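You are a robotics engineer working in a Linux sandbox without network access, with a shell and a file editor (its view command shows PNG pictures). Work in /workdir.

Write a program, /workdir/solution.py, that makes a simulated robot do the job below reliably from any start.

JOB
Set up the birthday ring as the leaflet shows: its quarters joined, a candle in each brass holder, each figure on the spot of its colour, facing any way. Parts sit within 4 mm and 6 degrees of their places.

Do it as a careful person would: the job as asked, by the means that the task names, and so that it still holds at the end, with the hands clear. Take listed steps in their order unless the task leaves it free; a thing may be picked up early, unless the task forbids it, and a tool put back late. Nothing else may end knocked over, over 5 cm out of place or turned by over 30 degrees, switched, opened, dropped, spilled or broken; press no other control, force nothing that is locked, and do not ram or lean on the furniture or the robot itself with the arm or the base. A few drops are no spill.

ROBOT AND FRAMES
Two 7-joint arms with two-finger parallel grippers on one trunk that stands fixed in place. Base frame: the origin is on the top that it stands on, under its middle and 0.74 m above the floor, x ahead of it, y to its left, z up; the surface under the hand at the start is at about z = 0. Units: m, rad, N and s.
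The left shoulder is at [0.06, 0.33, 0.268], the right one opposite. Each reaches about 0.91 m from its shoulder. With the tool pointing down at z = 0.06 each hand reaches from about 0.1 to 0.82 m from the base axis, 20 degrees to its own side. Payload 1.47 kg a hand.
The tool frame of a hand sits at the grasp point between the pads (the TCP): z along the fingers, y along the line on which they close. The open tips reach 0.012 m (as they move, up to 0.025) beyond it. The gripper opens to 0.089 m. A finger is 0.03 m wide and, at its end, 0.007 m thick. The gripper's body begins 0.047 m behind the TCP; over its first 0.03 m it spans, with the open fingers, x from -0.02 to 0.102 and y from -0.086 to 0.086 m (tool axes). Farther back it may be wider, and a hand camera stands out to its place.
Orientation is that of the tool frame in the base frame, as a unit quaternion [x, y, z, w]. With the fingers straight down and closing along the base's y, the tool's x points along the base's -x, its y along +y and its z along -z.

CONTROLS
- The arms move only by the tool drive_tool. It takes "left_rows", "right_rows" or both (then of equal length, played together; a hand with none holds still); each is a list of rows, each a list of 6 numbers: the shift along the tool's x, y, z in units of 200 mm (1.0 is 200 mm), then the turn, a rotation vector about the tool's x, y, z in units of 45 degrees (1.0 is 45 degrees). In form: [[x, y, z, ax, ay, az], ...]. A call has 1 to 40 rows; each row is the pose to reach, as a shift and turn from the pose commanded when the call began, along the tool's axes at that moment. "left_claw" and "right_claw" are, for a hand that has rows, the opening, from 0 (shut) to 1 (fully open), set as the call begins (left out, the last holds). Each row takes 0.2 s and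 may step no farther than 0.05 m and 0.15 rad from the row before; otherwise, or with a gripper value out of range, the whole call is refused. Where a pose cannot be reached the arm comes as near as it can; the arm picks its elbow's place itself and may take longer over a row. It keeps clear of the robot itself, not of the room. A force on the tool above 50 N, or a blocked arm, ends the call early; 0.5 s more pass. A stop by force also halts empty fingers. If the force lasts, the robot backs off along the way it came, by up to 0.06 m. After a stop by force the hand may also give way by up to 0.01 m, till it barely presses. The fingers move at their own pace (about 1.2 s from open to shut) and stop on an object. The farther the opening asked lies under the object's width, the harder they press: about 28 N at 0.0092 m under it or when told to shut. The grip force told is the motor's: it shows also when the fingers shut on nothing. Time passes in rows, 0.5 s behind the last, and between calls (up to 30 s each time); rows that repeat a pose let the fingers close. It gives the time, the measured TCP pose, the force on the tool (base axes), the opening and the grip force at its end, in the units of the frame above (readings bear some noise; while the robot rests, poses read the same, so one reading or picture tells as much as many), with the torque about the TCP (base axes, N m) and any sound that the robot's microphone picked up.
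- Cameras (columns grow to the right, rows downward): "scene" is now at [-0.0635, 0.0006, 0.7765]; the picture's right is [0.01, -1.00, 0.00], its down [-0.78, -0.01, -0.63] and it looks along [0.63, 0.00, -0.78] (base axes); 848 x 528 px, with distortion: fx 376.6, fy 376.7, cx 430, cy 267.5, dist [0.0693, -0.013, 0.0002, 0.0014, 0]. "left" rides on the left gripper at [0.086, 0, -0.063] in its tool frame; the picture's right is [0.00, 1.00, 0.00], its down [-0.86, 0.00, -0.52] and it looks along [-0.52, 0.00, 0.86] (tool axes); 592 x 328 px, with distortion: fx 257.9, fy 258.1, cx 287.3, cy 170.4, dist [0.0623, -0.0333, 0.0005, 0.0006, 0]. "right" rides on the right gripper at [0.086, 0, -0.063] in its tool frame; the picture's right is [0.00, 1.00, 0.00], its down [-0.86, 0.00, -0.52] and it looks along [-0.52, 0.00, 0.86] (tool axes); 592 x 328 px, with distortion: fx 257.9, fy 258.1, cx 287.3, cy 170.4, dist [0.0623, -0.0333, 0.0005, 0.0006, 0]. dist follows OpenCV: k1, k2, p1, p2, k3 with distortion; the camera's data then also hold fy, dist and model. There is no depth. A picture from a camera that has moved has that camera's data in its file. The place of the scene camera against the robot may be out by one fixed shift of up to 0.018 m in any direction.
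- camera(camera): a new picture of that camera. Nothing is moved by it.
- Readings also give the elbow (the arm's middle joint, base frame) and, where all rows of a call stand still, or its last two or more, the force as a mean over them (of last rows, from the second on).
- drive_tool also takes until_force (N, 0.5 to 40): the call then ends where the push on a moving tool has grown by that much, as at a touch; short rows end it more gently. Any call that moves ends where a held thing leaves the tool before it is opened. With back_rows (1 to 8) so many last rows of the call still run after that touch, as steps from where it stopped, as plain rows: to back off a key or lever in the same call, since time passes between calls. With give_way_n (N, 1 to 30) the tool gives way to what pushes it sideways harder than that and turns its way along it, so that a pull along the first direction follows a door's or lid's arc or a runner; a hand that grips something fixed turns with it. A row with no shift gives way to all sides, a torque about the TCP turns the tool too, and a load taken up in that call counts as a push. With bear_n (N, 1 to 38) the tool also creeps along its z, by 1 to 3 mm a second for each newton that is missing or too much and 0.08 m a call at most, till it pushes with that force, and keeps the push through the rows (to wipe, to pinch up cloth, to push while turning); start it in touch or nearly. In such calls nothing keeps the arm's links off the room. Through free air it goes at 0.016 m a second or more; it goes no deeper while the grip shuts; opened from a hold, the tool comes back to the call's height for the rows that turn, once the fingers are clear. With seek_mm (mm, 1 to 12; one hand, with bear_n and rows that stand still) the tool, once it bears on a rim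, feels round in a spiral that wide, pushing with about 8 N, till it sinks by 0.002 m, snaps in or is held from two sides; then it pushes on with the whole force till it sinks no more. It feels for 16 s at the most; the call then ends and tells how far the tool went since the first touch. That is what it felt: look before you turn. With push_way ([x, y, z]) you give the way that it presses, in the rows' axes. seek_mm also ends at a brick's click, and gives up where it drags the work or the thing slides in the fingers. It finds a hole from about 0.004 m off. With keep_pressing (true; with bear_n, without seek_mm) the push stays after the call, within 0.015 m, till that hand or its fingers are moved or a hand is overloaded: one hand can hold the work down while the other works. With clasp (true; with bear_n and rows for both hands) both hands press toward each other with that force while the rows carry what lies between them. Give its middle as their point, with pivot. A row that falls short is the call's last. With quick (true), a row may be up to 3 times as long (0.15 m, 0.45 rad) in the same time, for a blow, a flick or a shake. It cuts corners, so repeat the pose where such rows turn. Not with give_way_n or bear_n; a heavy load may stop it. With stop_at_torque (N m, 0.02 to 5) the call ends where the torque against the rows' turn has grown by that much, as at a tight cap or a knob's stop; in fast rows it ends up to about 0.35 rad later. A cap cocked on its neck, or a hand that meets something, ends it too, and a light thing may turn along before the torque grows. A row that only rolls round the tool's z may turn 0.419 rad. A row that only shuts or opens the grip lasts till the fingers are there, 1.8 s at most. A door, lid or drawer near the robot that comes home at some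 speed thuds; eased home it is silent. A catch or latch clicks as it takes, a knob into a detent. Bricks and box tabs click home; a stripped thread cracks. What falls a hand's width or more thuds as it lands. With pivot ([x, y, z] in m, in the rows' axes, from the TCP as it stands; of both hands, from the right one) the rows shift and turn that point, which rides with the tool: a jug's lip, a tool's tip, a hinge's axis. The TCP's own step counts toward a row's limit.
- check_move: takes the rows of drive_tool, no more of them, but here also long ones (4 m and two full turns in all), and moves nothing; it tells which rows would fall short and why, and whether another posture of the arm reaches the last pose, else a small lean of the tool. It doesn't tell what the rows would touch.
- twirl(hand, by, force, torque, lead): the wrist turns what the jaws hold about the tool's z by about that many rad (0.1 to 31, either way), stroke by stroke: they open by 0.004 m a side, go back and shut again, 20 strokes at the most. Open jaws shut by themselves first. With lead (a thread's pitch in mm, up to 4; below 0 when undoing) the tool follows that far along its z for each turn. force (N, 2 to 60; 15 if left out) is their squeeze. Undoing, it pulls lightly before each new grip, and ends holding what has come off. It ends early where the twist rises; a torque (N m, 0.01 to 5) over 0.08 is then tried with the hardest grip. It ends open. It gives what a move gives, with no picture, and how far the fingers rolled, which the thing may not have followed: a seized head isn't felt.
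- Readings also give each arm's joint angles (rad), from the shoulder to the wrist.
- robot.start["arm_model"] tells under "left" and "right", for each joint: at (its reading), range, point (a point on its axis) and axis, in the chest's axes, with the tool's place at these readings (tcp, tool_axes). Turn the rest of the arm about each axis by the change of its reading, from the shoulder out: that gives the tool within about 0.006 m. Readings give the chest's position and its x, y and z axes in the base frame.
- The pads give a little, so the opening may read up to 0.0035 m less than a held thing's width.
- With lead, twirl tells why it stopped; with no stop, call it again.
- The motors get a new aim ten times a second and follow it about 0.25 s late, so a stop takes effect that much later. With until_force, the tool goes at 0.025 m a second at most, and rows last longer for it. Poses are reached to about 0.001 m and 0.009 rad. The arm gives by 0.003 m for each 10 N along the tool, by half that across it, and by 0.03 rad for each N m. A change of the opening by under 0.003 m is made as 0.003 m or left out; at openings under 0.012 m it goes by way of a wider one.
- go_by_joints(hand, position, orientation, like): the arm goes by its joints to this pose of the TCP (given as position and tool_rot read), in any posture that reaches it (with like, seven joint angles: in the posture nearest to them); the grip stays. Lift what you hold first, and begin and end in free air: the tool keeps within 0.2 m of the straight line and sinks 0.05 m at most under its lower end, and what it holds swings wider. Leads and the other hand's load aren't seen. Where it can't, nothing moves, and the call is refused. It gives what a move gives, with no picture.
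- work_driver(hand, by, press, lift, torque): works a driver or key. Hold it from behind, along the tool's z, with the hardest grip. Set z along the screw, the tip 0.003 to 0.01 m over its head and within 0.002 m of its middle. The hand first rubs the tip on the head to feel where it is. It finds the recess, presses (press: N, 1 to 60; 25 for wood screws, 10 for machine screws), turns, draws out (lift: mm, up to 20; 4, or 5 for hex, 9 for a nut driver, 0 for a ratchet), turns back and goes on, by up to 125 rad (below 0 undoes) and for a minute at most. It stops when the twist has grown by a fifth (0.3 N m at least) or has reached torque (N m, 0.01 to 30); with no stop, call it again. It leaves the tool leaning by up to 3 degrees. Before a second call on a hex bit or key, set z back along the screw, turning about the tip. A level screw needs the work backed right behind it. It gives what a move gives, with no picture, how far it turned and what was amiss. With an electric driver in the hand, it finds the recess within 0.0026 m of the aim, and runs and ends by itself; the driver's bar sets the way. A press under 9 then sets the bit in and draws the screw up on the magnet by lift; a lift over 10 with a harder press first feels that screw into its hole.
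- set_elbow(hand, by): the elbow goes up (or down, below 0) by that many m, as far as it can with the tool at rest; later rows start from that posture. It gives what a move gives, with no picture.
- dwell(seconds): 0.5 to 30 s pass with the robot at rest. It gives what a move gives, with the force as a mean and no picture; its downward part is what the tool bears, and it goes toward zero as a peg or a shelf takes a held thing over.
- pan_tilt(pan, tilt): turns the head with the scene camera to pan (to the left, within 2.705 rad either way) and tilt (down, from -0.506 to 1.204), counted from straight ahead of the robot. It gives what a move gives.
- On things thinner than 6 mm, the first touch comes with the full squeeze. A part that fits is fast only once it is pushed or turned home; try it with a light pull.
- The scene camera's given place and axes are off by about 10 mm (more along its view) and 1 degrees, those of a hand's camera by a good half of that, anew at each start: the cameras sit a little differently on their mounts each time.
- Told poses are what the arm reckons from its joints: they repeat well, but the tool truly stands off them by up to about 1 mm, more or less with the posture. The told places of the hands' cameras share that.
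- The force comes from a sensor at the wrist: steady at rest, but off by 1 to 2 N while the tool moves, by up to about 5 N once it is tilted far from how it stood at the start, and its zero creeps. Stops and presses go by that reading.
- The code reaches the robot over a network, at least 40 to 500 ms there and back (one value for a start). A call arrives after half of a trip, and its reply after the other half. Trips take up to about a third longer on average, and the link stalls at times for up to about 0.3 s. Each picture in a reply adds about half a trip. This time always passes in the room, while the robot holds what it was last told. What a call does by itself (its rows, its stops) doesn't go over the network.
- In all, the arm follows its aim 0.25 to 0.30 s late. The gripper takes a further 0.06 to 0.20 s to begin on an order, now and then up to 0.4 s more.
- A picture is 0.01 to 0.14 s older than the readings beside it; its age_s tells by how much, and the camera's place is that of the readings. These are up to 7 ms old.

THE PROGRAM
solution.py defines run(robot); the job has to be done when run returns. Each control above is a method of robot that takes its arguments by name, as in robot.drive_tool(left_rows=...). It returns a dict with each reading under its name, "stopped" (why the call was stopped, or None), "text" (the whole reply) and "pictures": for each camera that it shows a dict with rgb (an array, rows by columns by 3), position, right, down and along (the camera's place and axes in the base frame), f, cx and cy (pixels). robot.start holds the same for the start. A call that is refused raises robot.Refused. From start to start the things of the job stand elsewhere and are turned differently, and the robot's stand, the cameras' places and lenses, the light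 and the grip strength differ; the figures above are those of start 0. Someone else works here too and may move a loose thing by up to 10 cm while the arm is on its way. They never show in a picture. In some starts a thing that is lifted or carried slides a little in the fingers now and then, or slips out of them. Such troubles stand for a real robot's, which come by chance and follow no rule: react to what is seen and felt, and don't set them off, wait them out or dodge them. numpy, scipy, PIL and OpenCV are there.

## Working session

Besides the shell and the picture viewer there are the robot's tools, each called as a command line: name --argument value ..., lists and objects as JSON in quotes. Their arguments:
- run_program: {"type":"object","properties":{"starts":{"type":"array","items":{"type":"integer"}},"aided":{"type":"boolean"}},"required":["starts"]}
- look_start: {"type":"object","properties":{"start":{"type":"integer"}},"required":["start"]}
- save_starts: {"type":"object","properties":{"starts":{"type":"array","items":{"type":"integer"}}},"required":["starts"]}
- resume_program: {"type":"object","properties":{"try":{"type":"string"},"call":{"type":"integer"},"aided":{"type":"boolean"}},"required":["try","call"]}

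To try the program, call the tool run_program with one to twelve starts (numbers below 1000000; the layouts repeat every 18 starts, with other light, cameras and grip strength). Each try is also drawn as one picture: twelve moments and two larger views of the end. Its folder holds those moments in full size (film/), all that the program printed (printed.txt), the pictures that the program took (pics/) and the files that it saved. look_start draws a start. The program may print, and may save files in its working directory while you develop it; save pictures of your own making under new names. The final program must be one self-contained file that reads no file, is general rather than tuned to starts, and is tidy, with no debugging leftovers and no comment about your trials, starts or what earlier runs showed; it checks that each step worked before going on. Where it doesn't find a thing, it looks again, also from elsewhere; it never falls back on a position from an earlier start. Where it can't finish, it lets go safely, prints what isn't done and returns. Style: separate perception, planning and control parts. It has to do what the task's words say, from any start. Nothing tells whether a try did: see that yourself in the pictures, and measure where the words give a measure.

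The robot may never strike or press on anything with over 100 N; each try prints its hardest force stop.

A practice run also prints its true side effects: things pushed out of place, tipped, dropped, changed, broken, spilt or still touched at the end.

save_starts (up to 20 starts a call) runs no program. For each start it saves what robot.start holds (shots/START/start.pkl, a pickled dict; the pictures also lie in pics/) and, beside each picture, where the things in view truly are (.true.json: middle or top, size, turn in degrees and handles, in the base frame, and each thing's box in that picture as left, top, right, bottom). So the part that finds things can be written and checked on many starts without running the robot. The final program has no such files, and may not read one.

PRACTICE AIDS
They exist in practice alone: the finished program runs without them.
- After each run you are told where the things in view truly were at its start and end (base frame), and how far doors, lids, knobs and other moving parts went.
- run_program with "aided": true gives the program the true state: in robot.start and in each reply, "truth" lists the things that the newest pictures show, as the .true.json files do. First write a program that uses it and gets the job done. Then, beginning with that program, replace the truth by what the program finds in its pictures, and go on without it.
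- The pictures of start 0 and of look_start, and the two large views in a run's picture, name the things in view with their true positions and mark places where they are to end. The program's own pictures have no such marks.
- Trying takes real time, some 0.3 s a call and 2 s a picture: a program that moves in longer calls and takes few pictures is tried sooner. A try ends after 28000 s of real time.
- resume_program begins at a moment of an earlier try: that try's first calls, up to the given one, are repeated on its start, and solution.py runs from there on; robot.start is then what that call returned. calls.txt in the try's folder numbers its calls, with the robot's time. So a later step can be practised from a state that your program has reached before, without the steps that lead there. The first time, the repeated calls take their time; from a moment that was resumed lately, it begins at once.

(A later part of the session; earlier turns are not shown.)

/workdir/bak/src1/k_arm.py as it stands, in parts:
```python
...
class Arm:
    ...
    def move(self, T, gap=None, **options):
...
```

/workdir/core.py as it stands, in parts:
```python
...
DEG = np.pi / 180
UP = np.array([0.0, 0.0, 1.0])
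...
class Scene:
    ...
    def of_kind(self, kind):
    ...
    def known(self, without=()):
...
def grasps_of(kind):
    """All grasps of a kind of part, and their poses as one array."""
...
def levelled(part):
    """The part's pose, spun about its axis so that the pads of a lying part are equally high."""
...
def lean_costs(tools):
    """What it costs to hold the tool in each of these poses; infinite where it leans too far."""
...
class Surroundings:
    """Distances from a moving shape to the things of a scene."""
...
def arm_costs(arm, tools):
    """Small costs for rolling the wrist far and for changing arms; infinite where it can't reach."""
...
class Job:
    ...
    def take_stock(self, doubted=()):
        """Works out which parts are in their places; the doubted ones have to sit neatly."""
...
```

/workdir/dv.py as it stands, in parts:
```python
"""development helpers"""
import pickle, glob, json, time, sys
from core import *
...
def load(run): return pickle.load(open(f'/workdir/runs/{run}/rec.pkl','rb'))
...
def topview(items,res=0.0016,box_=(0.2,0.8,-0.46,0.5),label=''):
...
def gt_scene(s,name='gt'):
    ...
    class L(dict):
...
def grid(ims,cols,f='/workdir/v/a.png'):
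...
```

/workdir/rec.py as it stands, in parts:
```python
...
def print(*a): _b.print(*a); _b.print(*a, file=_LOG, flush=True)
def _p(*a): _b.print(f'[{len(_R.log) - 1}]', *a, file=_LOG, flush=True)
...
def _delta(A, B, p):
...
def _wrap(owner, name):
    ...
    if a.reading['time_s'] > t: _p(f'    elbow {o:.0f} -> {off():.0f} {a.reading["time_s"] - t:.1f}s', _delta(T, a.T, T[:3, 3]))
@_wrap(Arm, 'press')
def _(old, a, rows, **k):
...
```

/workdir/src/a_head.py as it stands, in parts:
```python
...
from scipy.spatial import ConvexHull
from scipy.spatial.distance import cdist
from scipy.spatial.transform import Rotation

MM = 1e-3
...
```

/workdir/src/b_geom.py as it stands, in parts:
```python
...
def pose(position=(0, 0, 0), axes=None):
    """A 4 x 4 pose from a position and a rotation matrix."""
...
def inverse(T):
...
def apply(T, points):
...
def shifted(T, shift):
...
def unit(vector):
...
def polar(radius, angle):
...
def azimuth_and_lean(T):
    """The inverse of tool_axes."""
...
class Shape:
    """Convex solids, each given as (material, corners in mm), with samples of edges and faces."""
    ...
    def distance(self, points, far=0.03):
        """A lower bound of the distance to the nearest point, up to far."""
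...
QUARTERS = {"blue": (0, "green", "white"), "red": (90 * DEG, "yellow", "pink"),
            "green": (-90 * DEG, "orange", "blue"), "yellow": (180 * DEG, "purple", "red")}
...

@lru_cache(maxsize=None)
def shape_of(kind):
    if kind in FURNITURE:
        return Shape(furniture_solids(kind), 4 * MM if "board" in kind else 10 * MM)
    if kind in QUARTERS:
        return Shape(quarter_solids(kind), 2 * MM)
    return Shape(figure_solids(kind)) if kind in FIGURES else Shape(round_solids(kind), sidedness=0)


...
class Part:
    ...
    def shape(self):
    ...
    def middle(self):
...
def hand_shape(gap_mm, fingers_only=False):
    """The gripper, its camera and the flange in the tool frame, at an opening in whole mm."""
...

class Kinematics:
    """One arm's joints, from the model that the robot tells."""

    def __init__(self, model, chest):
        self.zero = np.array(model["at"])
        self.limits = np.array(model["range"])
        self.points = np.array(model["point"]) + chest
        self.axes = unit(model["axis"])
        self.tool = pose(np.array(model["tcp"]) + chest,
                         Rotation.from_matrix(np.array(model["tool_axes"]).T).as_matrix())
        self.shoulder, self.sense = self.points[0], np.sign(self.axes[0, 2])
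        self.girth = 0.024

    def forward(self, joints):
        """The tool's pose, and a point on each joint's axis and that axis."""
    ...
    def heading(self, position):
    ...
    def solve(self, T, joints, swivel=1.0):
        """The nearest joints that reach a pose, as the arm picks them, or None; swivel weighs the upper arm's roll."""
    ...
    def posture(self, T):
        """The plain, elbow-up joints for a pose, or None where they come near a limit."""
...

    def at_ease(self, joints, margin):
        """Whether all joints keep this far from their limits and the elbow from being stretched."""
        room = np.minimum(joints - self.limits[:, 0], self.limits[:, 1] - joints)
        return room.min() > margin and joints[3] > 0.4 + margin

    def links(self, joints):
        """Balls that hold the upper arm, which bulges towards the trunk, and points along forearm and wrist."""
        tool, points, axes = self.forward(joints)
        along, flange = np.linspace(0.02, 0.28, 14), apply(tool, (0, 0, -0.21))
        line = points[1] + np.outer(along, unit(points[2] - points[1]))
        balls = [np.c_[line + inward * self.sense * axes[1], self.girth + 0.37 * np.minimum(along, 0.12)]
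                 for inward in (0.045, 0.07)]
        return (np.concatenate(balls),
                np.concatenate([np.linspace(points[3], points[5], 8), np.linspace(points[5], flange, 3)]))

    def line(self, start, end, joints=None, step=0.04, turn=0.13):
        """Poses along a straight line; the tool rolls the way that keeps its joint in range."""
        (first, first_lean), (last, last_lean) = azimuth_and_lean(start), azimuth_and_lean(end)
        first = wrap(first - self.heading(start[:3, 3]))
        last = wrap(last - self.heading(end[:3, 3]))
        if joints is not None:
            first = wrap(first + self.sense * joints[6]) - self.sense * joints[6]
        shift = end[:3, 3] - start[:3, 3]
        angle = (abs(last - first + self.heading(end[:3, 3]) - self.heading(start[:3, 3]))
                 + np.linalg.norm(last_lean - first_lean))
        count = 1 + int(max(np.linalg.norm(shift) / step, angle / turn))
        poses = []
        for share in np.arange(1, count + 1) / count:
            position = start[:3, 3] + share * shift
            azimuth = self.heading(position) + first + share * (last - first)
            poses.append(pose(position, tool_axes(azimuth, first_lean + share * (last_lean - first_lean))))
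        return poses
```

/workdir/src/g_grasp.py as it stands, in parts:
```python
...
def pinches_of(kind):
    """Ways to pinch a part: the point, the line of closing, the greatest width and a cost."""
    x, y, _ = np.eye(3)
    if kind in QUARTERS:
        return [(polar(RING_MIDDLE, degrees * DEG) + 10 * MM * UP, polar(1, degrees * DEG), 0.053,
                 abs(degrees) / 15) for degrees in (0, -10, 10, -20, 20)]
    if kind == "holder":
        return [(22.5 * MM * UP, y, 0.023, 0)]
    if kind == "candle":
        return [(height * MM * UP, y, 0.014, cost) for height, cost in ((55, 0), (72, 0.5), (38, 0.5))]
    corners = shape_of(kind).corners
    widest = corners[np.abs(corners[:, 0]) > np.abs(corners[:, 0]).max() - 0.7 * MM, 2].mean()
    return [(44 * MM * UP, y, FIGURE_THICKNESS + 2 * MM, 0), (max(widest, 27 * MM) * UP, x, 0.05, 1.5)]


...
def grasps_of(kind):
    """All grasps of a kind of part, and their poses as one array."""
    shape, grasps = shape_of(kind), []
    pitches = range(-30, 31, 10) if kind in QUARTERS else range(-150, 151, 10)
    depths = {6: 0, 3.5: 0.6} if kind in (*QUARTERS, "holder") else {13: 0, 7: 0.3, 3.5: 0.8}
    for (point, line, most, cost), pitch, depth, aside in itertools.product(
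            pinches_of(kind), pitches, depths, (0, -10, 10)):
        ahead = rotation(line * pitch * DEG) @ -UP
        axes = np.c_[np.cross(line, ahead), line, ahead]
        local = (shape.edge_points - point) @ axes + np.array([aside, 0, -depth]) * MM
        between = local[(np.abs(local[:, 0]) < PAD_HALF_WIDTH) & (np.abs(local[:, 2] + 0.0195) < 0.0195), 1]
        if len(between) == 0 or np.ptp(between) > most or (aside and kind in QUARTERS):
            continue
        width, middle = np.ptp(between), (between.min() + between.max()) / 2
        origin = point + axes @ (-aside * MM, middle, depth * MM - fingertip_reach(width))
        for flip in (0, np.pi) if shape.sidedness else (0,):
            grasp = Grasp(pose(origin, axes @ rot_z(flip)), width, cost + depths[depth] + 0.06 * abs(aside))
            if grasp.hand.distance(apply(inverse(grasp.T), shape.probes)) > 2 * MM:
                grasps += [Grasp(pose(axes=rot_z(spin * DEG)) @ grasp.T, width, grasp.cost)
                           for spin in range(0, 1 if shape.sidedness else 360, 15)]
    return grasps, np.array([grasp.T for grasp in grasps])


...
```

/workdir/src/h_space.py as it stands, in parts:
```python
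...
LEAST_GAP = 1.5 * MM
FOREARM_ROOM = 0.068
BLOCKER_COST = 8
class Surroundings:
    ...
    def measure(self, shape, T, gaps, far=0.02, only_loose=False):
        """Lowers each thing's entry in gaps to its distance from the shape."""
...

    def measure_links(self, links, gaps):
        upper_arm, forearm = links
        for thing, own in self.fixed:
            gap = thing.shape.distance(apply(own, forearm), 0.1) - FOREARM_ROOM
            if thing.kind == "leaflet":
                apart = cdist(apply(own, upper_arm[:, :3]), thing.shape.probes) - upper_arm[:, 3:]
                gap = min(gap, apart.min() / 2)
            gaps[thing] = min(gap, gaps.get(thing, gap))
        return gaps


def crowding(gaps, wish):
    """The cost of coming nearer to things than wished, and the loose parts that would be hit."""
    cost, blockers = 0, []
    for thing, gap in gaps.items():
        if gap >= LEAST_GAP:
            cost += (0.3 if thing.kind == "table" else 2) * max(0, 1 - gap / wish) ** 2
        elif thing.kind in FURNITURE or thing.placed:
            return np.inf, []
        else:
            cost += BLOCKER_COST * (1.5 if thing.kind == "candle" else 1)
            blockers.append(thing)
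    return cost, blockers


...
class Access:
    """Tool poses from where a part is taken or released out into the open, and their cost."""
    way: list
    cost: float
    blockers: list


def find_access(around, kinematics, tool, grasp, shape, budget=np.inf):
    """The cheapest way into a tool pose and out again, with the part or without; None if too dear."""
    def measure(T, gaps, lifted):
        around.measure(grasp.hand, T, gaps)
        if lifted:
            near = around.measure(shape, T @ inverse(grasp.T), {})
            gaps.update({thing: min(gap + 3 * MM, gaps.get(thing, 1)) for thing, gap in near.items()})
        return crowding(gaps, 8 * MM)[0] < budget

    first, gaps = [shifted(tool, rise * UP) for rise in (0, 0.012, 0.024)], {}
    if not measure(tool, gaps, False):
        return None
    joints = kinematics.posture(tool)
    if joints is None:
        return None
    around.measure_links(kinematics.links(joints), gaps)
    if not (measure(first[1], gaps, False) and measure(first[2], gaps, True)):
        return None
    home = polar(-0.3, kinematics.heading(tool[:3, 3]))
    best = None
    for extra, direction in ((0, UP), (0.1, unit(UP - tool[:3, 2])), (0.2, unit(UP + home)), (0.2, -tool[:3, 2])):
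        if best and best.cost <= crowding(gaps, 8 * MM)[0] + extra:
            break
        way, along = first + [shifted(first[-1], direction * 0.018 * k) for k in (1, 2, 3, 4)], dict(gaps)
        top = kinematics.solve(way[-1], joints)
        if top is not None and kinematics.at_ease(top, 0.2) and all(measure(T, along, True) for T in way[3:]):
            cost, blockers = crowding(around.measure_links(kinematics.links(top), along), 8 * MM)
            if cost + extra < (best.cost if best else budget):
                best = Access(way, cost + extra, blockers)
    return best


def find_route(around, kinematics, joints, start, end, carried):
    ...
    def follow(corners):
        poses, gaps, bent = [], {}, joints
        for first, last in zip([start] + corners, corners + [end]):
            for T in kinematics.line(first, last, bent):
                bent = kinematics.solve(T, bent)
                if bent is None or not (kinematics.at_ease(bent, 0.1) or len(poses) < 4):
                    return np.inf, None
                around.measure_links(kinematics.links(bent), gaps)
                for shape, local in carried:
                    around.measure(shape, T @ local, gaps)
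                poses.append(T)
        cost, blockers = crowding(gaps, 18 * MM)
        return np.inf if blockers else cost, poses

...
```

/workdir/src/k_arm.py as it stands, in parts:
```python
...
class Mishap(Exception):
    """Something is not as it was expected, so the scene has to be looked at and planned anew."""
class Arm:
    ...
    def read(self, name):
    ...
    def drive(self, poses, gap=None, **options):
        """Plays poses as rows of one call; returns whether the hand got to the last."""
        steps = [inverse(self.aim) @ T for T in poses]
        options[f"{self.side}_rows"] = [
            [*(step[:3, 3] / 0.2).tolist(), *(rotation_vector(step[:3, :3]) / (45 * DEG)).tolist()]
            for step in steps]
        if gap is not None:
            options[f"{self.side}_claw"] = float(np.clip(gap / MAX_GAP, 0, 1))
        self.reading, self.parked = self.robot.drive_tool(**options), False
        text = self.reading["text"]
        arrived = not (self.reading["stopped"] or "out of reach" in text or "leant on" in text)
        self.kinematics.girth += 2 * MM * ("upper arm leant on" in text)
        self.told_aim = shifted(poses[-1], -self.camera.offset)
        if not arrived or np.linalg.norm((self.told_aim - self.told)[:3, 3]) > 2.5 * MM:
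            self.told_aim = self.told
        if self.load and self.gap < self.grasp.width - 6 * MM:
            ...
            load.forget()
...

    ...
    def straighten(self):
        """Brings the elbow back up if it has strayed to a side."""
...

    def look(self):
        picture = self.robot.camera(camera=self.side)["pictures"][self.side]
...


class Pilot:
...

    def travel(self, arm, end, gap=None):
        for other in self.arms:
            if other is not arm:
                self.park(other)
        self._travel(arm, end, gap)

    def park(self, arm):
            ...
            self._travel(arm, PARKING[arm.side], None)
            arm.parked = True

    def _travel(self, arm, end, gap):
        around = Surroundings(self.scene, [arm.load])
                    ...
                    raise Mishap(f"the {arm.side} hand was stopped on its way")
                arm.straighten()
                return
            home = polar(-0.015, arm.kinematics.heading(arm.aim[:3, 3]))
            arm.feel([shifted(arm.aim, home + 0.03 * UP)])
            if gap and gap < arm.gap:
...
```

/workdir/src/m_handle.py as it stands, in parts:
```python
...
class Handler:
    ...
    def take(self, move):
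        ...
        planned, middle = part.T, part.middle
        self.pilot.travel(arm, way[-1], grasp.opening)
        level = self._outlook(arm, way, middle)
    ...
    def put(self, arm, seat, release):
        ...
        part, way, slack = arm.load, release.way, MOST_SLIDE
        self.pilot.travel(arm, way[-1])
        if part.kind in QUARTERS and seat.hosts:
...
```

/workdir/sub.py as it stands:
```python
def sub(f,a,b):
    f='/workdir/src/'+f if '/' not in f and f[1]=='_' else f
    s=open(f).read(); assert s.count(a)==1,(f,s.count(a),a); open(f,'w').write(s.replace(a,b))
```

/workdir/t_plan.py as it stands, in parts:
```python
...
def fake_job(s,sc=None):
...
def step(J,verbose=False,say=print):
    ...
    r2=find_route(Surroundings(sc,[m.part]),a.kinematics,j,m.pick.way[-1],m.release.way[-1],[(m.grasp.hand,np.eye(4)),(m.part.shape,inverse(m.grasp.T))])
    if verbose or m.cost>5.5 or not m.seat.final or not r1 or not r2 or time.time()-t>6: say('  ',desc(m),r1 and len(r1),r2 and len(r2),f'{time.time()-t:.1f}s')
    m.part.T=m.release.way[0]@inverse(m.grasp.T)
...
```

```bash
cd /workdir && cat > t23.py <<'EOF'
from t_plan import *
import re
rows=[]
for run in sorted([f[:-8] for f in glob.glob('runs/*/rec.pkl') if f[5:8]>='011']):
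    s=int(run.split('start')[1]); log=load(run[5:]); L=gt_scene(s%18).furniture['leaflet']; st=log[0][2]
    K={h:Kinematics(st['arm_model'][h],st['chest position']) for h in('left','right')}; P=apply(L.T,np.linspace((-.15,-.215,.27),(-.15,.215,.27),216))
    for i,(n,kw,r) in enumerate(log):
        if n in('camera','start') or isinstance(r,str): continue
        for h,k in K.items():
            if h+'_rows' not in kw: continue
            j=np.array(r[h+'_joint angles']); _,p,ax=k.forward(j)
            u=unit(p[2]-p[1]); v=ax[1]*k.sense; w=np.cross(u,v); w*=np.sign(w[2]); Q=(P-p[1])@np.c_[u,v,w]*1000
            if h=='left': Q=Q[::-1]
            m=re.search(h+r' upper arm leant on something, up to (\d+)',r['text'])
            b=k.links(j)[0]; D=(cdist(b[:,:3],P)-b[:,3:]).min()
            rows.append((run[5:],i,h,int(m[1]) if m else 0,D,Q,j))
            if m or (D<0.004): print(run[5:],i,h[0],m and m[1],'gap',round(D*1000),'corner',Q[0].round(),'dir',unit(Q[-1]-Q[0]).round(2),j[:4].round(2))
pickle.dump(rows,open('v/arm.pkl','wb'))
print(st['arm_model']['right'])
EOF
python t23.py; grep -h "hardest" runs/013_start28/printed.txt | tail -2
```

```text
012_start12 24 r None gap 3 corner [ 78.  28. -58.] dir [ 0.5   0.77 -0.39] [0.71 0.91 0.15 0.92]
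012_start12 45 r None gap 1 corner [ 74.  40. -56.] dir [ 0.42  0.85 -0.33] [0.58 0.9  0.06 0.92]
012_start12 63 r None gap 1 corner [ 68.  54. -52.] dir [ 0.3   0.92 -0.25] [0.42 0.89 0.02 0.94]
012_start12 64 r 26 gap -4 corner [ 71.  54. -48.] dir [ 0.32  0.92 -0.23] [0.43 0.95 0.02 0.84]
012_start12 65 r 25 gap 53 corner [  5.  56. -84.] dir [ 0.01  0.93 -0.37] [0.4  0.04 0.04 2.24]
012_start12 81 r None gap 1 corner [ 60.  64. -50.] dir [ 0.21  0.96 -0.18] [ 0.3   0.84 -0.08  1.03]
012_start12 82 r None gap -3 corner [ 62.  64. -47.] dir [ 0.21  0.96 -0.17] [ 0.3   0.89 -0.08  0.94]
012_start12 83 r 23 gap -7 corner [ 64.  65. -44.] dir [ 0.22  0.96 -0.16] [ 0.3   0.95 -0.08  0.84]
012_start12 84 r 24 gap 50 corner [  5.  61. -81.] dir [ 0.01  0.95 -0.32] [ 0.35  0.03 -0.08  2.24]
012_start12 93 r None gap 2 corner [ 50.  74. -47.] dir [ 0.1   0.99 -0.1 ] [ 0.16  0.78 -0.12  1.15]
012_start12 94 r None gap 0 corner [ 51.  75. -45.] dir [ 0.1   0.99 -0.09] [ 0.16  0.82 -0.12  1.08]
012_start12 95 r None gap -3 corner [ 53.  75. -42.] dir [ 0.1   0.99 -0.08] [ 0.15  0.87 -0.12  1.  ]
012_start12 96 r 13 gap -6 corner [ 54.  76. -39.] dir [ 0.1   0.99 -0.07] [ 0.14  0.92 -0.12  0.91]
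012_start12 97 r 12 gap 45 corner [  5.  66. -76.] dir [ 0.01  0.97 -0.25] [ 0.27  0.04 -0.19  2.24]
012_start13 108 l None gap 2 corner [ 76.  36. -58.] dir [ 0.17  0.98 -0.13] [ 0.13  0.9  -0.08  0.92]
012_start7 29 l None gap 3 corner [ 70.  27. -54.] dir [ 0.56  0.7  -0.45] [0.7  0.89 0.17 0.95]
012_start7 30 l None gap -1 corner [ 73.  26. -51.] dir [ 0.59  0.69 -0.42] [0.71 0.94 0.17 0.86]
012_start7 55 l None gap 3 corner [ 64.  40. -54.] dir [ 0.45  0.8  -0.4 ] [0.54 0.84 0.13 1.04]
012_start7 56 l None gap 0 corner [ 66.  40. -52.] dir [ 0.47  0.8  -0.38] [0.55 0.88 0.13 0.96]
012_start7 57 l 12 gap -4 corner [ 69.  39. -48.] dir [ 0.49  0.79 -0.36] [0.55 0.94 0.12 0.86]
012_start7 58 l 12 gap 48 corner [  5.  48. -79.] dir [ 0.02  0.85 -0.52] [0.44 0.03 0.17 2.24]
012_start7 82 l None gap 2 corner [ 59.  50. -51.] dir [ 0.37  0.87 -0.33] [0.42 0.84 0.03 1.04]
012_start7 83 l None gap -2 corner [ 62.  50. -48.] dir [ 0.39  0.87 -0.32] [0.42 0.88 0.03 0.96]
012_start7 84 l 18 gap -5 corner [ 64.  50. -45.] dir [ 0.4   0.87 -0.3 ] [0.42 0.93 0.03 0.87]
012_start7 85 l 19 gap 46 corner [  5.  53. -76.] dir [ 0.02  0.88 -0.47] [0.39 0.03 0.05 2.24]
012_start7 105 l None gap 3 corner [ 51.  61. -48.] dir [ 0.26  0.93 -0.26] [ 0.27  0.78 -0.02  1.13]
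012_start7 106 l None gap 0 corner [ 53.  61. -46.] dir [ 0.27  0.93 -0.25] [ 0.27  0.83 -0.01  1.06]
012_start7 107 l None gap -3 corner [ 55.  61. -44.] dir [ 0.28  0.93 -0.23] [ 0.27  0.87 -0.01  0.98]
012_start7 108 l 10 gap -6 corner [ 57.  61. -41.] dir [ 0.29  0.93 -0.22] [ 0.27  0.92 -0.01  0.89]
012_start7 109 l 10 gap 40 corner [  4.  61. -70.] dir [ 0.01  0.93 -0.36] [ 0.27  0.03 -0.01  2.24]
012_start7 127 l None gap 3 corner [ 42.  69. -46.] dir [ 0.17  0.97 -0.19] [ 0.16  0.71 -0.1   1.25]
012_start7 128 l None gap 1 corner [ 44.  69. -44.] dir [ 0.17  0.97 -0.18] [ 0.15  0.75 -0.1   1.19]
012_start7 129 l None gap -1 corner [ 45.  69. -42.] dir [ 0.17  0.97 -0.17] [ 0.15  0.79 -0.1   1.13]
012_start7 130 l None gap -4 corner [ 47.  69. -40.] dir [ 0.18  0.97 -0.16] [ 0.14  0.83 -0.1   1.06]
012_start7 131 l 10 gap -7 corner [ 48.  70. -38.] dir [ 0.18  0.97 -0.15] [ 0.14  0.87 -0.1   0.98]
012_start7 132 l 15 gap 36 corner [  4.  66. -65.] dir [ 0.01  0.95 -0.3 ] [ 0.2   0.03 -0.11  2.24]
012_start9 51 r None gap 3 corner [ 94.  38. -66.] dir [ 0.2   0.97 -0.15] [0.36 0.94 0.17 0.87]
012_start9 64 r None gap 3 corner [ 87.  54. -64.] dir [ 0.08  0.99 -0.06] [0.21 0.92 0.11 0.89]
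012_start9 74 r None gap 1 corner [ 80.  69. -59.] dir [-0.03  1.    0.02] [0.07 0.91 0.04 0.91]
013_start23 141 l 7 gap 0 corner [ 72.  64. -54.] dir [ 0.05  1.   -0.04] [ 0.04  0.91 -0.17  1.24]
013_start23 142 l 8 gap 9 corner [ 66.  65. -61.] dir [ 0.04  1.   -0.04] [ 0.03  0.81 -0.18  1.14]
013_start23 155 l None gap -1 corner [ 67.  72. -51.] dir [-0.02  1.    0.01] [-0.05  0.9  -0.03  1.24]
013_start23 156 l None gap -2 corner [ 67.  72. -50.] dir [-0.02  1.    0.01] [-0.05  0.91 -0.03  1.24]
013_start23 157 l None gap -2 corner [ 67.  72. -50.] dir [-0.02  1.    0.01] [-0.05  0.9  -0.03  1.24]
013_start24 86 l None gap 3 corner [ 92.  24. -63.] dir [ 0.35  0.9  -0.25] [0.42 0.95 0.38 1.41]
013_start24 88 l None gap -1 corner [ 94.  25. -60.] dir [ 0.36  0.9  -0.24] [0.42 0.98 0.39 1.39]
013_start24 89 l None gap -2 corner [ 95.  25. -59.] dir [ 0.36  0.9  -0.24] [0.42 0.99 0.39 1.39]
013_start24 90 l None gap -2 corner [ 95.  25. -60.] dir [ 0.36  0.9  -0.24] [0.42 0.99 0.39 1.39]
013_start24 216 l None gap 3 corner [ 74.  65. -59.] dir [ 0.05  1.   -0.04] [ 0.04  0.88 -0.17  1.28]
013_start24 217 l None gap 2 corner [ 75.  65. -58.] dir [ 0.05  1.   -0.04] [ 0.04  0.89 -0.17  1.28]
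013_start24 218 l None gap 2 corner [ 75.  65. -58.] dir [ 0.05  1.   -0.04] [ 0.04  0.89 -0.17  1.28]
013_start28 60 r None gap 3 corner [ 95.  63. -67.] dir [ 0.5   0.79 -0.36] [ 0.6   0.94 -0.23  1.16]
013_start28 61 r None gap 3 corner [ 95.  63. -67.] dir [ 0.5   0.79 -0.36] [ 0.6   0.94 -0.23  1.16]
013_start28 63 r 52 gap -6 corner [ 99.  65. -59.] dir [ 0.51  0.8  -0.31] [ 0.58  1.02 -0.19  1.18]
013_start28 64 r 14 gap 3 corner [ 94.  65. -66.] dir [ 0.49  0.8  -0.35] [ 0.59  0.94 -0.21  1.17]
013_start28 79 r 8 gap -8 corner [ 74. 105. -30.] dir [ 0.22  0.97 -0.1 ] [0.18 1.16 0.51 1.18]
013_start28 80 r 7 gap 6 corner [ 64. 108. -42.] dir [ 0.17  0.98 -0.12] [0.15 0.96 0.51 1.28]
013_start28 94 r None gap -7 corner [ 73. 106. -29.] dir [ 0.21  0.97 -0.09] [0.17 1.17 0.53 1.17]
013_start28 95 r None gap -8 corner [ 74. 106. -28.] dir [ 0.21  0.97 -0.09] [0.17 1.18 0.54 1.17]
013_start28 96 r None gap -8 corner [ 74. 106. -28.] dir [ 0.21  0.97 -0.09] [0.17 1.18 0.54 1.17]
013_start28 120 r None gap -2 corner [ 90.  76. -60.] dir [ 0.43  0.85 -0.29] [ 0.49  0.97 -0.14  1.25]
013_start28 122 r 8 gap -5 corner [ 92.  77. -56.] dir [ 0.43  0.86 -0.28] [ 0.48  1.   -0.13  1.23]
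013_start28 123 r 9 gap -4 corner [ 92.  77. -57.] dir [ 0.43  0.86 -0.28] [ 0.48  1.   -0.13  1.23]
013_start28 124 r 13 gap -6 corner [ 92.  77. -55.] dir [ 0.43  0.86 -0.27] [ 0.48  1.01 -0.13  1.22]
013_start28 125 r 7 gap -5 corner [ 92.  77. -56.] dir [ 0.43  0.86 -0.28] [ 0.48  1.   -0.13  1.23]
013_start28 126 r 8 gap 13 corner [ 81.  77. -71.] dir [ 0.38  0.86 -0.35] [ 0.48  0.84 -0.14  1.26]
013_start28 237 l None gap 0 corner [108.  61. -67.] dir [ 0.34  0.91 -0.22] [0.48 1.   0.09 1.71]
013_start28 239 l None gap -3 corner [111.  59. -64.] dir [ 0.36  0.91 -0.21] [0.49 1.03 0.08 1.69]
013_start28 240 l 7 gap -4 corner [111.  60. -63.] dir [ 0.36  0.91 -0.21] [0.49 1.04 0.08 1.68]
013_start28 241 l None gap -4 corner [111.  59. -63.] dir [ 0.36  0.91 -0.21] [0.49 1.04 0.08 1.69]
{'at': [0.47647, 0.05847, 0.1487, 1.88356, -0.0089, 1.20026, -2.51397], 'range': [[-3.05433, 3.05433], [-2.02458, 2.05949], [-3.05433, 3.05433], [-0.05236, 3.15905], [-3.05433, 3.05433], [-1.65806, 3.10669], [-3.05433, 3.05433]], 'point': [[0.06, -0.33, 0.0], [0.06, -0.33, 0.0], [0.0752, -0.3222, 0.2925], [0.1177, -0.2915, 0.2895], [0.3991, -0.0879, 0.2377], [0.3991, -0.0879, 0.2377], [0.4606, -0.0432, 0.1407]], 'axis': [[0.0, 0.0, 1.0], [-0.4586, 0.8887, 0.0], [0.0519, 0.0268, 0.9983], [-0.585, 0.811, 0.0087], [0.7541, 0.5479, -0.3621], [-0.5877, 0.8091, 0.0003], [-0.0001, 0.0003, -1.0]], 'slides': [False, False, False, False, False, False, False], 'tcp': [0.4606, -0.0432, -0.0091], 'tool_axes': [[-1.0, -0.0005, 0.0001], [-0.0005, 1.0, 0.0003], [-0.0001, 0.0003, -1.0]]}
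[624]     !! hardest press of base, trunk or arm so far: 52 N | stops so far: 1
[625]     !! hardest press of base, trunk or arm so far: 52 N | stops so far: 1
```

```bash
cd /workdir && cat > /tmp/e2.py <<'EOF'
import sys; sys.path.insert(0,'/workdir')
from sub import sub
sub('b_geom.py','''        self.girth = 0.024
''','''        self.margin = 1.5 * MM
''')
s=open('/workdir/src/b_geom.py').read()
a=s.index('        """Balls that hold the upper arm'); b=s.index('    def line(self, start')
s=s[:a]+'''        """The upper arm's pose, and points along the forearm and the wrist."""
        tool, points, axes = self.forward(joints)
        along, inward, flange = axes[2], self.sense * axes[1], apply(tool, (0, 0, -0.21))
        return (pose(points[1], np.c_[unit(points[2] - points[1]), inward, np.cross(along, inward)]),
                np.concatenate([np.linspace(points[3], points[5], 8), np.linspace(points[5], flange, 3)]))

'''.replace('along, inward, flange = axes[2], ','along, inward, flange = unit(points[2] - points[1]), ').replace('np.c_[unit(points[2] - points[1]), inward','np.c_[along, inward')+s[b:]
s=s.replace('''class Kinematics:''','''@lru_cache(maxsize=None)
def upper_arm_shape():
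    """The upper arm, with x along it and y towards the trunk, where it bulges."""
    return Shape([("white", [(x, y, side * z) for x, half in ((0, 21), (130, 73), (290, 73)) for side in (-1, 1)
                             for y, z in ((-50, half), (85, half), (107, half - 20))])], 20 * MM)


class Kinematics:''')
open('/workdir/src/b_geom.py','w').write(s)
s=open('/workdir/src/h_space.py').read()
a=s.index('    def measure_links'); b=s.index('def crowding')
s=s[:a]+'''    def measure_arm(self, kinematics, joints, gaps):
        """Lowers the furniture's entries in gaps to their distances from an arm's links."""
        upper_arm, forearm = kinematics.links(joints)
        for thing, own in self.fixed:
            gap = thing.shape.distance(apply(own, forearm), 0.1) - FOREARM_ROOM
            if thing.kind == "leaflet":
                edges = apply(inverse(upper_arm) @ thing.T, thing.shape.probes)
                gap = min(gap, upper_arm_shape().distance(edges) - kinematics.margin)
            gaps[thing] = min(gap, gaps.get(thing, gap))
        return gaps

    def elbow_room(self, kinematics, joints):
        """How far an arm's links are from the furniture; nil if the joints are out of reach."""
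        if joints is None or not kinematics.at_ease(joints, 0.2):
            return 0
        return min(self.measure_arm(kinematics, joints, {}).values())


'''+s[b:]
s=s.replace('around.measure_links(kinematics.links(bent), gaps)','around.measure_arm(kinematics, bent, gaps)')
s=s.replace('''    """Tool poses from where a part is taken or released out into the open, and their cost."""
    way: list
    cost: float
    blockers: list
''','''    """Tool poses from where a part is taken or released out into the open, and their cost.

    Where room is tight, roll tells how the upper arm has to be rolled before the hand goes in.
    """
    way: list
    cost: float
    blockers: list
    roll: float = None
''')
s=s.replace('''    joints = kinematics.posture(tool)
    if joints is None:
        return None
    around.measure_links(kinematics.links(joints), gaps)
''','''    joints = plain = kinematics.posture(tool)
    if plain is None:
        return None
    tight = around.elbow_room(kinematics, plain) < ELBOW_ROOM
    if tight:
        rolled = [kinematics.rolled(tool, plain, plain[2] + roll) for roll in (0, -0.3, 0.3, -0.6, 0.6)]
        joints = max(rolled, key=lambda joints: min(around.elbow_room(kinematics, joints) // MM, ELBOW_ROOM / MM))
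    around.measure_arm(kinematics, joints, gaps)
''')
s=s.replace('''        if top is not None and kinematics.at_ease(top, 0.2) and all(measure(T, along, True) for T in way[3:]):
            cost, blockers = crowding(around.measure_links(kinematics.links(top), along), 8 * MM)
            if cost + extra < (best.cost if best else budget):
                best = Access(way, cost + extra, blockers)
''','''        room = min(around.elbow_room(kinematics, bent) for bent in (top, kinematics.solve(way[-1], plain)))
        if room > ELBOW_ROOM / 2 and all(measure(T, along, True) for T in way[3:]):
            cost, blockers = crowding(along, 8 * MM)
            if cost + extra < (best.cost if best else budget):
                best = Access(way, cost + extra, blockers, top[2] if tight else None)
''')
s=s.replace('''            if joints is not None:
                gaps = around.measure_links(kinematics.links(joints), around.measure(hand_shape(89), T, {}))
                if min(gaps.values()) > 0.015:
                    found.append(T)
                    break
''','''            if (around.elbow_room(kinematics, joints) > ELBOW_ROOM / 2
                    and min(around.measure(hand_shape(89), T, {}).values()) > 0.015):
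                found.append(T)
                break
''')
s=s.replace('FOREARM_ROOM = 0.068','FOREARM_ROOM, ELBOW_ROOM = 0.068, 0.01')
open('/workdir/src/h_space.py','w').write(s)
sub('b_geom.py','''    def at_ease(self''','''    def rolled(self, T, joints, roll):
        """The joints for a pose with the upper arm at a given roll, which swings the elbow aside; or None."""
        return self.solve(T, np.r_[joints[:2], roll, joints[3:]], 0)

    def at_ease(self''')
sub('k_arm.py','self.kinematics.girth += 2 * MM','self.kinematics.margin += 1 * MM')
sub('a_head.py','from scipy.spatial.distance import cdist\n','')
sub('k_arm.py','''    def look(self):''','''    def roll_elbow(self, roll):
        """Swings the elbow to where the upper arm has a given roll; the hand stays."""
        joints = self.read("joint angles")
        goal = self.kinematics.rolled(self.kinematics.forward(joints)[0], joints, roll)
        if goal is None or abs(roll - joints[2]) < 0.08:
            return
        try:
            self.reading = self.robot.go_by_joints(
                hand=self.side, position=self.told_aim[:3, 3].tolist(), like=goal.tolist(),
                orientation=Rotation.from_matrix(self.told_aim[:3, :3]).as_quat().tolist())
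        except self.robot.Refused:
            raise Mishap(f"the {self.side} elbow cannot be swung clear of the furniture") from None

    def look(self):''')
sub('k_arm.py','''    def travel(self, arm, end, gap=None):
        for other in self.arms:
            if other is not arm:
                self.park(other)
        self._travel(arm, end, gap)
''','''    def travel(self, arm, end, gap=None, roll=None):
        """Parks the other hand and brings this one to a pose, with the elbow up or the upper arm at a roll."""
        for other in self.arms:
            if other is not arm:
                self.park(other)
        self._travel(arm, end, gap)
        if roll is None:
            arm.straighten()
        else:
            arm.roll_elbow(roll)
''')
sub('k_arm.py','''            arm.parked = True

''','''            arm.straighten()
            arm.parked = True

''')
sub('k_arm.py','''                arm.straighten()
                return
''','''                return
''')
sub('m_handle.py','self.pilot.travel(arm, way[-1], grasp.opening)','self.pilot.travel(arm, way[-1], grasp.opening, move.pick.roll)')
sub('m_handle.py','self.pilot.travel(arm, way[-1])','self.pilot.travel(arm, way[-1], roll=release.roll)')
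sub('/workdir/t_plan.py','''{[b.kind for b in m.blockers] or ""}\'''','''{[b.kind for b in m.blockers] or ""}\'+''.join(f' {n}-roll{x.roll:.2f}' for n,x in (('pick',m.pick),('put',m.release)) if x.roll is not None)''')
sub('/workdir/t_plan.py','''if verbose or m.cost>5.5''','''if verbose or m.pick.roll is not None or m.release.roll is not None or m.cost>5.5''')
sub('/workdir/rec.py','''@_wrap(Arm, 'press')''','''@_wrap(Arm, 'roll_elbow')
def _(old, a, roll):
    j, T, t = a.read('joint angles'), a.T, a.reading['time_s']; old(a, roll)
    _p(f'    ROLL {roll:.2f}', j.round(2), '->', a.read('joint angles').round(2), f'{a.reading["time_s"] - t:.1f}s', _delta(T, a.T, T[:3, 3]))
@_wrap(Arm, 'press')''')
EOF
python /tmp/e2.py && python build.py rec.py && sed -i 's/^import pickle, glob, json, time, sys/import pickle, glob, json, time, sys\nfrom scipy.spatial.distance import cdist/' dv.py && (python t_plan.py 7 > v/o1.txt & python t_plan.py 9 12 > v/o2.txt; wait; cat v/o1.txt v/o2.txt)
```

```text
== start 7 site [ 0.474 -0.002] 0
   holder     l c1.8 (g0.0 p0.4 r0.2) w21 [0.706 0.165 0.041] az-12 lean10 -> [ 0.581 -0.001  0.047] az-15 lean10 FINAL  pick-roll-0.35 12 8 0.1s
   holder     l c1.2 (g0.0 p0.6 r0.2) w21 [0.709 0.331 0.041] az-3 lean10 -> [ 0.473 -0.109  0.047] az-75 lean10 FINAL  pick-roll-0.36 11 15 0.2s
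== start 9 site [0.466 0.006] 30
   moves 15 STUCK  ['green', 'boat', 'fish', 'holder', 'candle'] 21s
== start 12 site [0.454 0.006] 0
   green      r c4.6 (g1.9 p0.6 r0.1) w51 [ 0.67  -0.196  0.035] az70 lean20 -> [ 0.411 -0.094  0.028] az-20 lean20 FINAL  pick-roll-0.32 15 19 0.6s
   candle     l c0.3 (g0.0 p0.1 r0.0) w12 [0.399 0.379 0.072] az3 lean0 -> [0.621 0.317 0.073] az-0 lean0 tilt0H  14 8 0.5s
   moves 21   4sTraceback (most recent call last):
  File "/workdir/t_plan.py", line 34, in <module>
    for s in map(int,[a for a in sys.argv[1:] if a!='v']): simulate(s,'v' in sys.argv)
                                                           ~~~~~~~~^^^^^^^^^^^^^^^^^^^
  File "/workdir/t_plan.py", line 30, in simulate
    while n<45 and step(J,verbose): n+=1
                   ~~~~^^^^^^^^^^^
  File "/workdir/t_plan.py", line 14, in step
    sc=J.scene; t=time.time(); m=J.choose_move()
                                 ~~~~~~~~~~~~~^^
  File "/workdir/core.py", line 2376, in choose_move
    move = self.cheapest([part for part in open_parts if part.kind in step], self.planner.next_move)
  File "/workdir/core.py", line 2384, in cheapest
    for move in filter(None, map(plan, parts)):
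                ~~~~~~^^^^^^^^^^^^^^^^^^^^^^^^
  File "/workdir/core.py", line 1797, in next_move
    aside = self.set_aside(part)
  File "/workdir/core.py", line 1754, in set_aside
    return self.by_way_of(part, stops, lambda: self.standing_seats(part, keep_off), best) or best
           ~~~~~~~~~~~~~~^^^^^^^^^^^^^^^^^^^^^^^^^^^^^^^^^^^^^^^^^^^^^^^^^^^^^^^^^^^^^^^^
  File "/workdir/core.py", line 1761, in by_way_of
    after = self.best_move(part, goals(), min([14] + [other.cost + 0.5 for other in scored]))
  File "/workdir/core.py", line 1677, in best_move
    pick = find_access(around, arm.kinematics, tools[index], grasp, part.shape, left - at_end[index] - floor)
  File "/workdir/core.py", line 1408, in find_access
    around.measure_arm(kinematics, joints, gaps)
    ~~~~~~~~~~~~~~~~~~^^^^^^^^^^^^^^^^^^^^^^^^^^
  File "/workdir/core.py", line 1347, in measure_arm
    upper_arm, forearm = kinematics.links(joints)
                         ~~~~~~~~~~~~~~~~^^^^^^^^
  File "/workdir/core.py", line 506, in links
    tool, points, axes = self.forward(joints)
                         ~~~~~~~~~~~~^^^^^^^^
  File "/workdir/core.py", line 454, in forward
    for index, change in enumerate(joints - self.zero):
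                                   ~~~~~~~^~~~~~~~~~~
TypeError: unsupported operand type(s) for -: 'NoneType' and 'float'
```

```bash
cd /workdir && cat > /tmp/e3.py <<'EOF'
import sys; sys.path.insert(0,'/workdir')
from sub import sub
sub('h_space.py','''from the furniture; nil if the joints are out of reach."""
        if joints is None or not kinematics.at_ease(joints, 0.2):
            return 0
''','''from the furniture; far below nil if the joints are strained."""
        if joints is None or not kinematics.at_ease(joints, 0.2):
            return -1
''')
sub('g_grasp.py','for degrees in (0, -10, 10, -20, 20)]','for degrees in (0, -10, 10, -20, 20, -30, 30)]')
sub('g_grasp.py','range(-30, 31, 10) if kind in QUARTERS','range(-40, 41, 10) if kind in QUARTERS')
sub('g_grasp.py','''    depths = {6: 0, 3.5: 0.6} if kind in (*QUARTERS, "holder") else {13: 0, 7: 0.3, 3.5: 0.8}
''','''    depths = ({6: 0, 3.5: 0.6, -1.5: 2} if kind in QUARTERS else {6: 0, 3.5: 0.6} if kind == "holder"
              else {13: 0, 7: 0.3, 3.5: 0.8})
''')
EOF
python /tmp/e3.py && python build.py rec.py && (python t_plan.py 7 > v/o1.txt & python t_plan.py 9 12 > v/o2.txt; wait; cat v/o1.txt v/o2.txt)
```

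```text
== start 7 site [ 0.474 -0.002] 0
   holder     l c1.8 (g0.0 p0.4 r0.2) w21 [0.706 0.165 0.041] az-12 lean10 -> [ 0.581 -0.001  0.047] az-15 lean10 FINAL  pick-roll-0.35 12 8 0.1s
   holder     l c1.2 (g0.0 p0.6 r0.2) w21 [0.709 0.331 0.041] az-3 lean10 -> [ 0.473 -0.109  0.047] az-75 lean10 FINAL  pick-roll-0.36 11 15 0.1s
   holder     l c1.6 (g0.0 p1.3 r0.3) w21 [0.665 0.253 0.047] az-10 lean1 -> [ 0.364 -0.002  0.047] az-15 lean0 FINAL  pick-roll-0.34 13 12 5.0s
   tree       l c5.0 (g2.3 p1.3 r0.2) w37 [0.588 0.41  0.047] az-88 lean20 -> [ 0.566 -0.063  0.052] az-120 lean20 FINAL  pick-roll-0.33 put-roll-0.00 13 14 5.3s
   candle     l c0.0 (g0.0 p0.0 r0.0) w12 [0.443 0.19  0.072] az-25 lean0 -> [ 0.584 -0.002  0.088] az-30 lean0 FINAL  10 8 6.0s
   candle     l c0.0 (g0.0 p0.0 r0.0) w12 [0.442 0.314 0.072] az4 lean0 -> [ 0.364 -0.002  0.088] az-45 lean0 FINAL  11 11 7.4s
   moves 18 STUCK  ['holder', 'candle'] 81s
== start 9 site [0.466 0.006] 30
   green      l c9.0 (g4.0 p0.1 r1.0) w51 [ 0.707 -0.174  0.038] az-53 lean35 -> [ 0.568 -0.035  0.028] az-120 lean40 FINAL  pick-roll0.69 19 16 1.0s
   candle     l c0.9 (g0.0 p0.1 r0.0) w12 [0.448 0.377 0.071] az1 lean1 -> [0.67  0.191 0.073] az-15 lean0 tilt0H  11 10 2.0s
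   moves 21   11s
== start 12 site [0.454 0.006] 0
   green      r c3.9 (g2.0 p0.3 r0.1) w51 [ 0.663 -0.21   0.035] az61 lean12 -> [ 0.397 -0.087  0.026] az-30 lean10 FINAL  pick-roll-0.33 12 18 0.5s
   candle     l c0.3 (g0.0 p0.1 r0.0) w12 [0.399 0.379 0.072] az3 lean0 -> [0.621 0.317 0.073] az-0 lean0 tilt0H  14 8 0.4s
   moves 21   4s
```

```bash
cd /workdir && cat > t22.py <<'EOF'
from t_plan import *
s,kind,near=7,'holder',(0.72,0.388)
if len(sys.argv)>1: s,kind,near=9,'green',(0.72,-0.24)
J=fake_job(s); sc=J.scene; J.take_stock()
part=min(sc.of_kind(kind),key=lambda p:np.linalg.norm(p.middle[:2]-near)); print(part.T.round(2))
grid([topview([(sc.furniture['table'].shape,sc.furniture['table'].T)]+sc.known(),box_=(0.05,0.8,-0.46,0.5),res=0.001,label=str(s))],1)
around=Surroundings(sc,[part]); grasps,local=grasps_of(kind); tools=levelled(part)@local; base=np.array([g.cost for g in grasps])+lean_costs(tools); rows=[]
for a in J.arms:
    c=base+arm_costs(a,tools); k=a.kinematics
    for i in np.flatnonzero(np.isfinite(c)):
        g=around.measure(grasps[i].hand,tools[i],{}); t=min(g,key=g.get)
        if g[t]<0.0015: continue
        j=k.posture(tools[i])
        if j is None: continue
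        R=[round(1000*around.elbow_room(k,k.rolled(tools[i],j,j[2]+r)),1) for r in(0.9,0.6,0.3,0,-0.3,-0.6,-0.9,-1.2)]
        tops=[]
        for d in (UP,-tools[i][:3,2],unit(UP+polar(-0.3,k.heading(tools[i][:3,3])))):
            top=shifted(tools[i],0.024*UP+0.072*d); tops.append(round(1000*around.elbow_room(k,k.solve(top,j)),1))
        az,le=azimuth_and_lean(tools[i]); rows.append((max(R),a.side,round(c[i],1),round(az/DEG),(le[:2]/DEG).round(),R,tops,j[:4].round(2),t.kind,round(g[t]*1000)))
for r in sorted(rows,key=lambda r:-r[0])[:24:2]: print(*r)
EOF
python t22.py | sed 's/np.float64//g; s/[()]//g'; python t22.py 9 | sed 's/np.float64//g; s/[()]//g'; python t22.py >/dev/null
```

```text
[[-0.02 -0.2   0.98  0.71]
 [ 1.    0.04  0.02  0.39]
 [-0.05  0.98  0.2   0.01]
 [ 0.    0.    0.    1.  ]]
0.5 left 1.2 1 [  0. -11.] [-33.6, -4.6, -8.1, -5.2, 0.5, -0.6, -10.3, -31.2] [0.9, 2.5, 3.3] [-0.09  0.78  0.    1.56] table 5
-1.3 left 1.8 1 [  0. -11.] [-29.6, -5.8, -8.5, -6.3, -1.3, -2.7, -12.3, -32.4] [-0.3, 1.5, 2.3] [-0.09  0.8   0.    1.5 ] table 7
-1.7 left 1.8 1 [  0. -11.] [-37.2, -3.4, -7.8, -4.2, -1.7, -1.7, -8.3, -29.4] [2.0, 3.6, 4.3] [-0.09  0.75  0.    1.61] table 3
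-3.0 left 1.2 1 [ 0. -1.] [-3.0, -12.1, -11.1, -12.0, -10.4, -13.1, -21.4, -36.2] [-7.3, -7.0, -3.6] [-0.09  0.95  0.    1.2 ] table 5
-5.1 left 2.3 1 [  1. -41.] [-28.1, -5.1, -8.5, -5.9, -38.4, -44.2, -38.7, -33.0] [-0.3, -1.1, -0.0] [-0.22  0.75  0.16  1.98] table 4
-5.4 left 1.9 1 [  1. -31.] [-7.2, -26.0, -26.1, -5.4, -5.5, -5.5, -5.5, -29.8] [5.5, 6.3, 6.7] [-0.12  0.71  0.05  1.88] table 4
-5.5 left 1.0 1 [ 0. -1.] [-15.2, -9.9, -9.5, -9.0, -5.5, -7.4, -16.3, -34.1] [-3.6, -3.4, -0.4] [-0.09  0.87  0.    1.34] table 5
-6.1 left 1.5 1 [  1. -21.] [-52.5, -6.5, -8.0, -6.1, -6.1, -6.1, -6.2, -28.5] [4.5, 6.5, 6.4] [-0.1   0.71  0.01  1.77] table 3
-6.3 left 2.1 1 [  1. -21.] [-49.2, -6.3, -8.1, -6.3, -6.4, -6.3, -7.0, -29.5] [3.7, 5.9, 5.7] [-0.1   0.73  0.01  1.72] table 7
-7.6 left 1.1 1 [ 0. -1.] [-8.9, -11.7, -10.2, -10.4, -7.6, -9.9, -18.4, -34.7] [-5.3, -5.0, -1.8] [-0.09  0.9   0.    1.27] table 7
-7.8 left 0.5 1 [ 0. -1.] [-9.2, -11.7, -10.2, -10.6, -7.8, -10.2, -18.8, -35.3] [-5.4, -5.1, -2.0] [-0.09  0.91  0.    1.27] table 5
-7.9 left 2.3 -1 [-15.  -1.] [-21.1, -7.9, -11.7, -12.4, -14.4, -16.7, -23.3, -34.6] [-9.2, -9.5, -6.6] [-0.18  1.    0.01  1.11] table 2
[[ 0.98 -0.06  0.19  0.62]
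 [ 0.06  1.   -0.   -0.25]
 [-0.19  0.01  0.98  0.03]
 [ 0.    0.    0.    1.  ]]
20.7 left 6.1 -53 [-33. -12.] [20.7, 14.5, 4.1, -9.0, -21.8, -33.5, -44.0, -54.1] [-0.6, 20.7, 13.4] [0.58 1.3  0.05 0.72] table 8
14.5 left 6.4 127 [-33. -12.] [-1000, 14.5, 4.2, -9.0, -21.8, -33.5, -44.1, -54.1] [-0.6, 20.7, 13.4] [0.58 1.3  0.05 0.72] table 8
11.7 right 4.2 60 [35. -8.] [11.7, 7.3, 8.1, 5.0, 5.1, 1.7, -10.1, -32.1] [13.8, 14.1, 18.0] [-0.18  0.87  0.06  1.42] table 2
11.7 right 5.6 60 [35. -8.] [11.7, 7.4, 8.5, 5.6, 5.8, 2.6, -9.2, -31.0] [14.2, 14.4, 18.2] [-0.18  0.87  0.06  1.42] table 6
10.0 right 5.2 61 [27. -3.] [10.0, 6.5, 6.9, 2.8, 5.2, 0.9, -11.4, -32.6] [13.8, 11.4, 18.7] [-0.12  0.88  0.04  1.34] table 8
9.9 right 3.8 61 [27. -3.] [9.9, 6.2, 6.4, 2.2, 4.5, 0.0, -12.3, -33.8] [13.5, 11.1, 18.5] [-0.12  0.89  0.04  1.34] table 3
7.0 right 4.9 71 [29.  2.] [7.0, 1.6, 0.3, -4.8, -5.8, -10.9, -22.1, -40.1] [4.1, 2.1, 11.4] [-0.11  0.99  0.03  1.14] table 6
6.3 right 3.8 -118 [18.  2.] [6.3, 3.4, 2.4, 0.0, 0.9, -4.8, -17.3, -38.2] [9.9, 7.3, 17.1] [-0.06  0.93  0.01  1.22] table 5
6.3 right 5.2 -118 [18.  2.] [6.3, 3.7, 2.9, 0.5, 1.5, -4.1, -16.5, -37.0] [10.1, 7.4, 17.3] [-0.06  0.92  0.01  1.22] table 10
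6.2 right 3.2 -118 [18.  2.] [6.2, 3.2, 2.2, -0.2, 0.6, -5.2, -17.8, -38.8] [9.8, 7.2, 17.0] [-0.06  0.93  0.01  1.22] table 3
4.9 right 5.7 127 [-33. -12.] [-18.3, -7.6, 0.9, 4.9, 2.4, -7.7, -25.9, -48.5] [20.7, 17.3, 28.5] [ 0.44  0.95 -0.05  1.24] table 8
4.1 right 4.3 127 [-33. -12.] [-18.5, -8.4, 0.2, 4.1, 1.5, -8.6, -27.2, -50.3] [20.2, 16.9, 28.5] [ 0.44  0.96 -0.05  1.24] table 4
```

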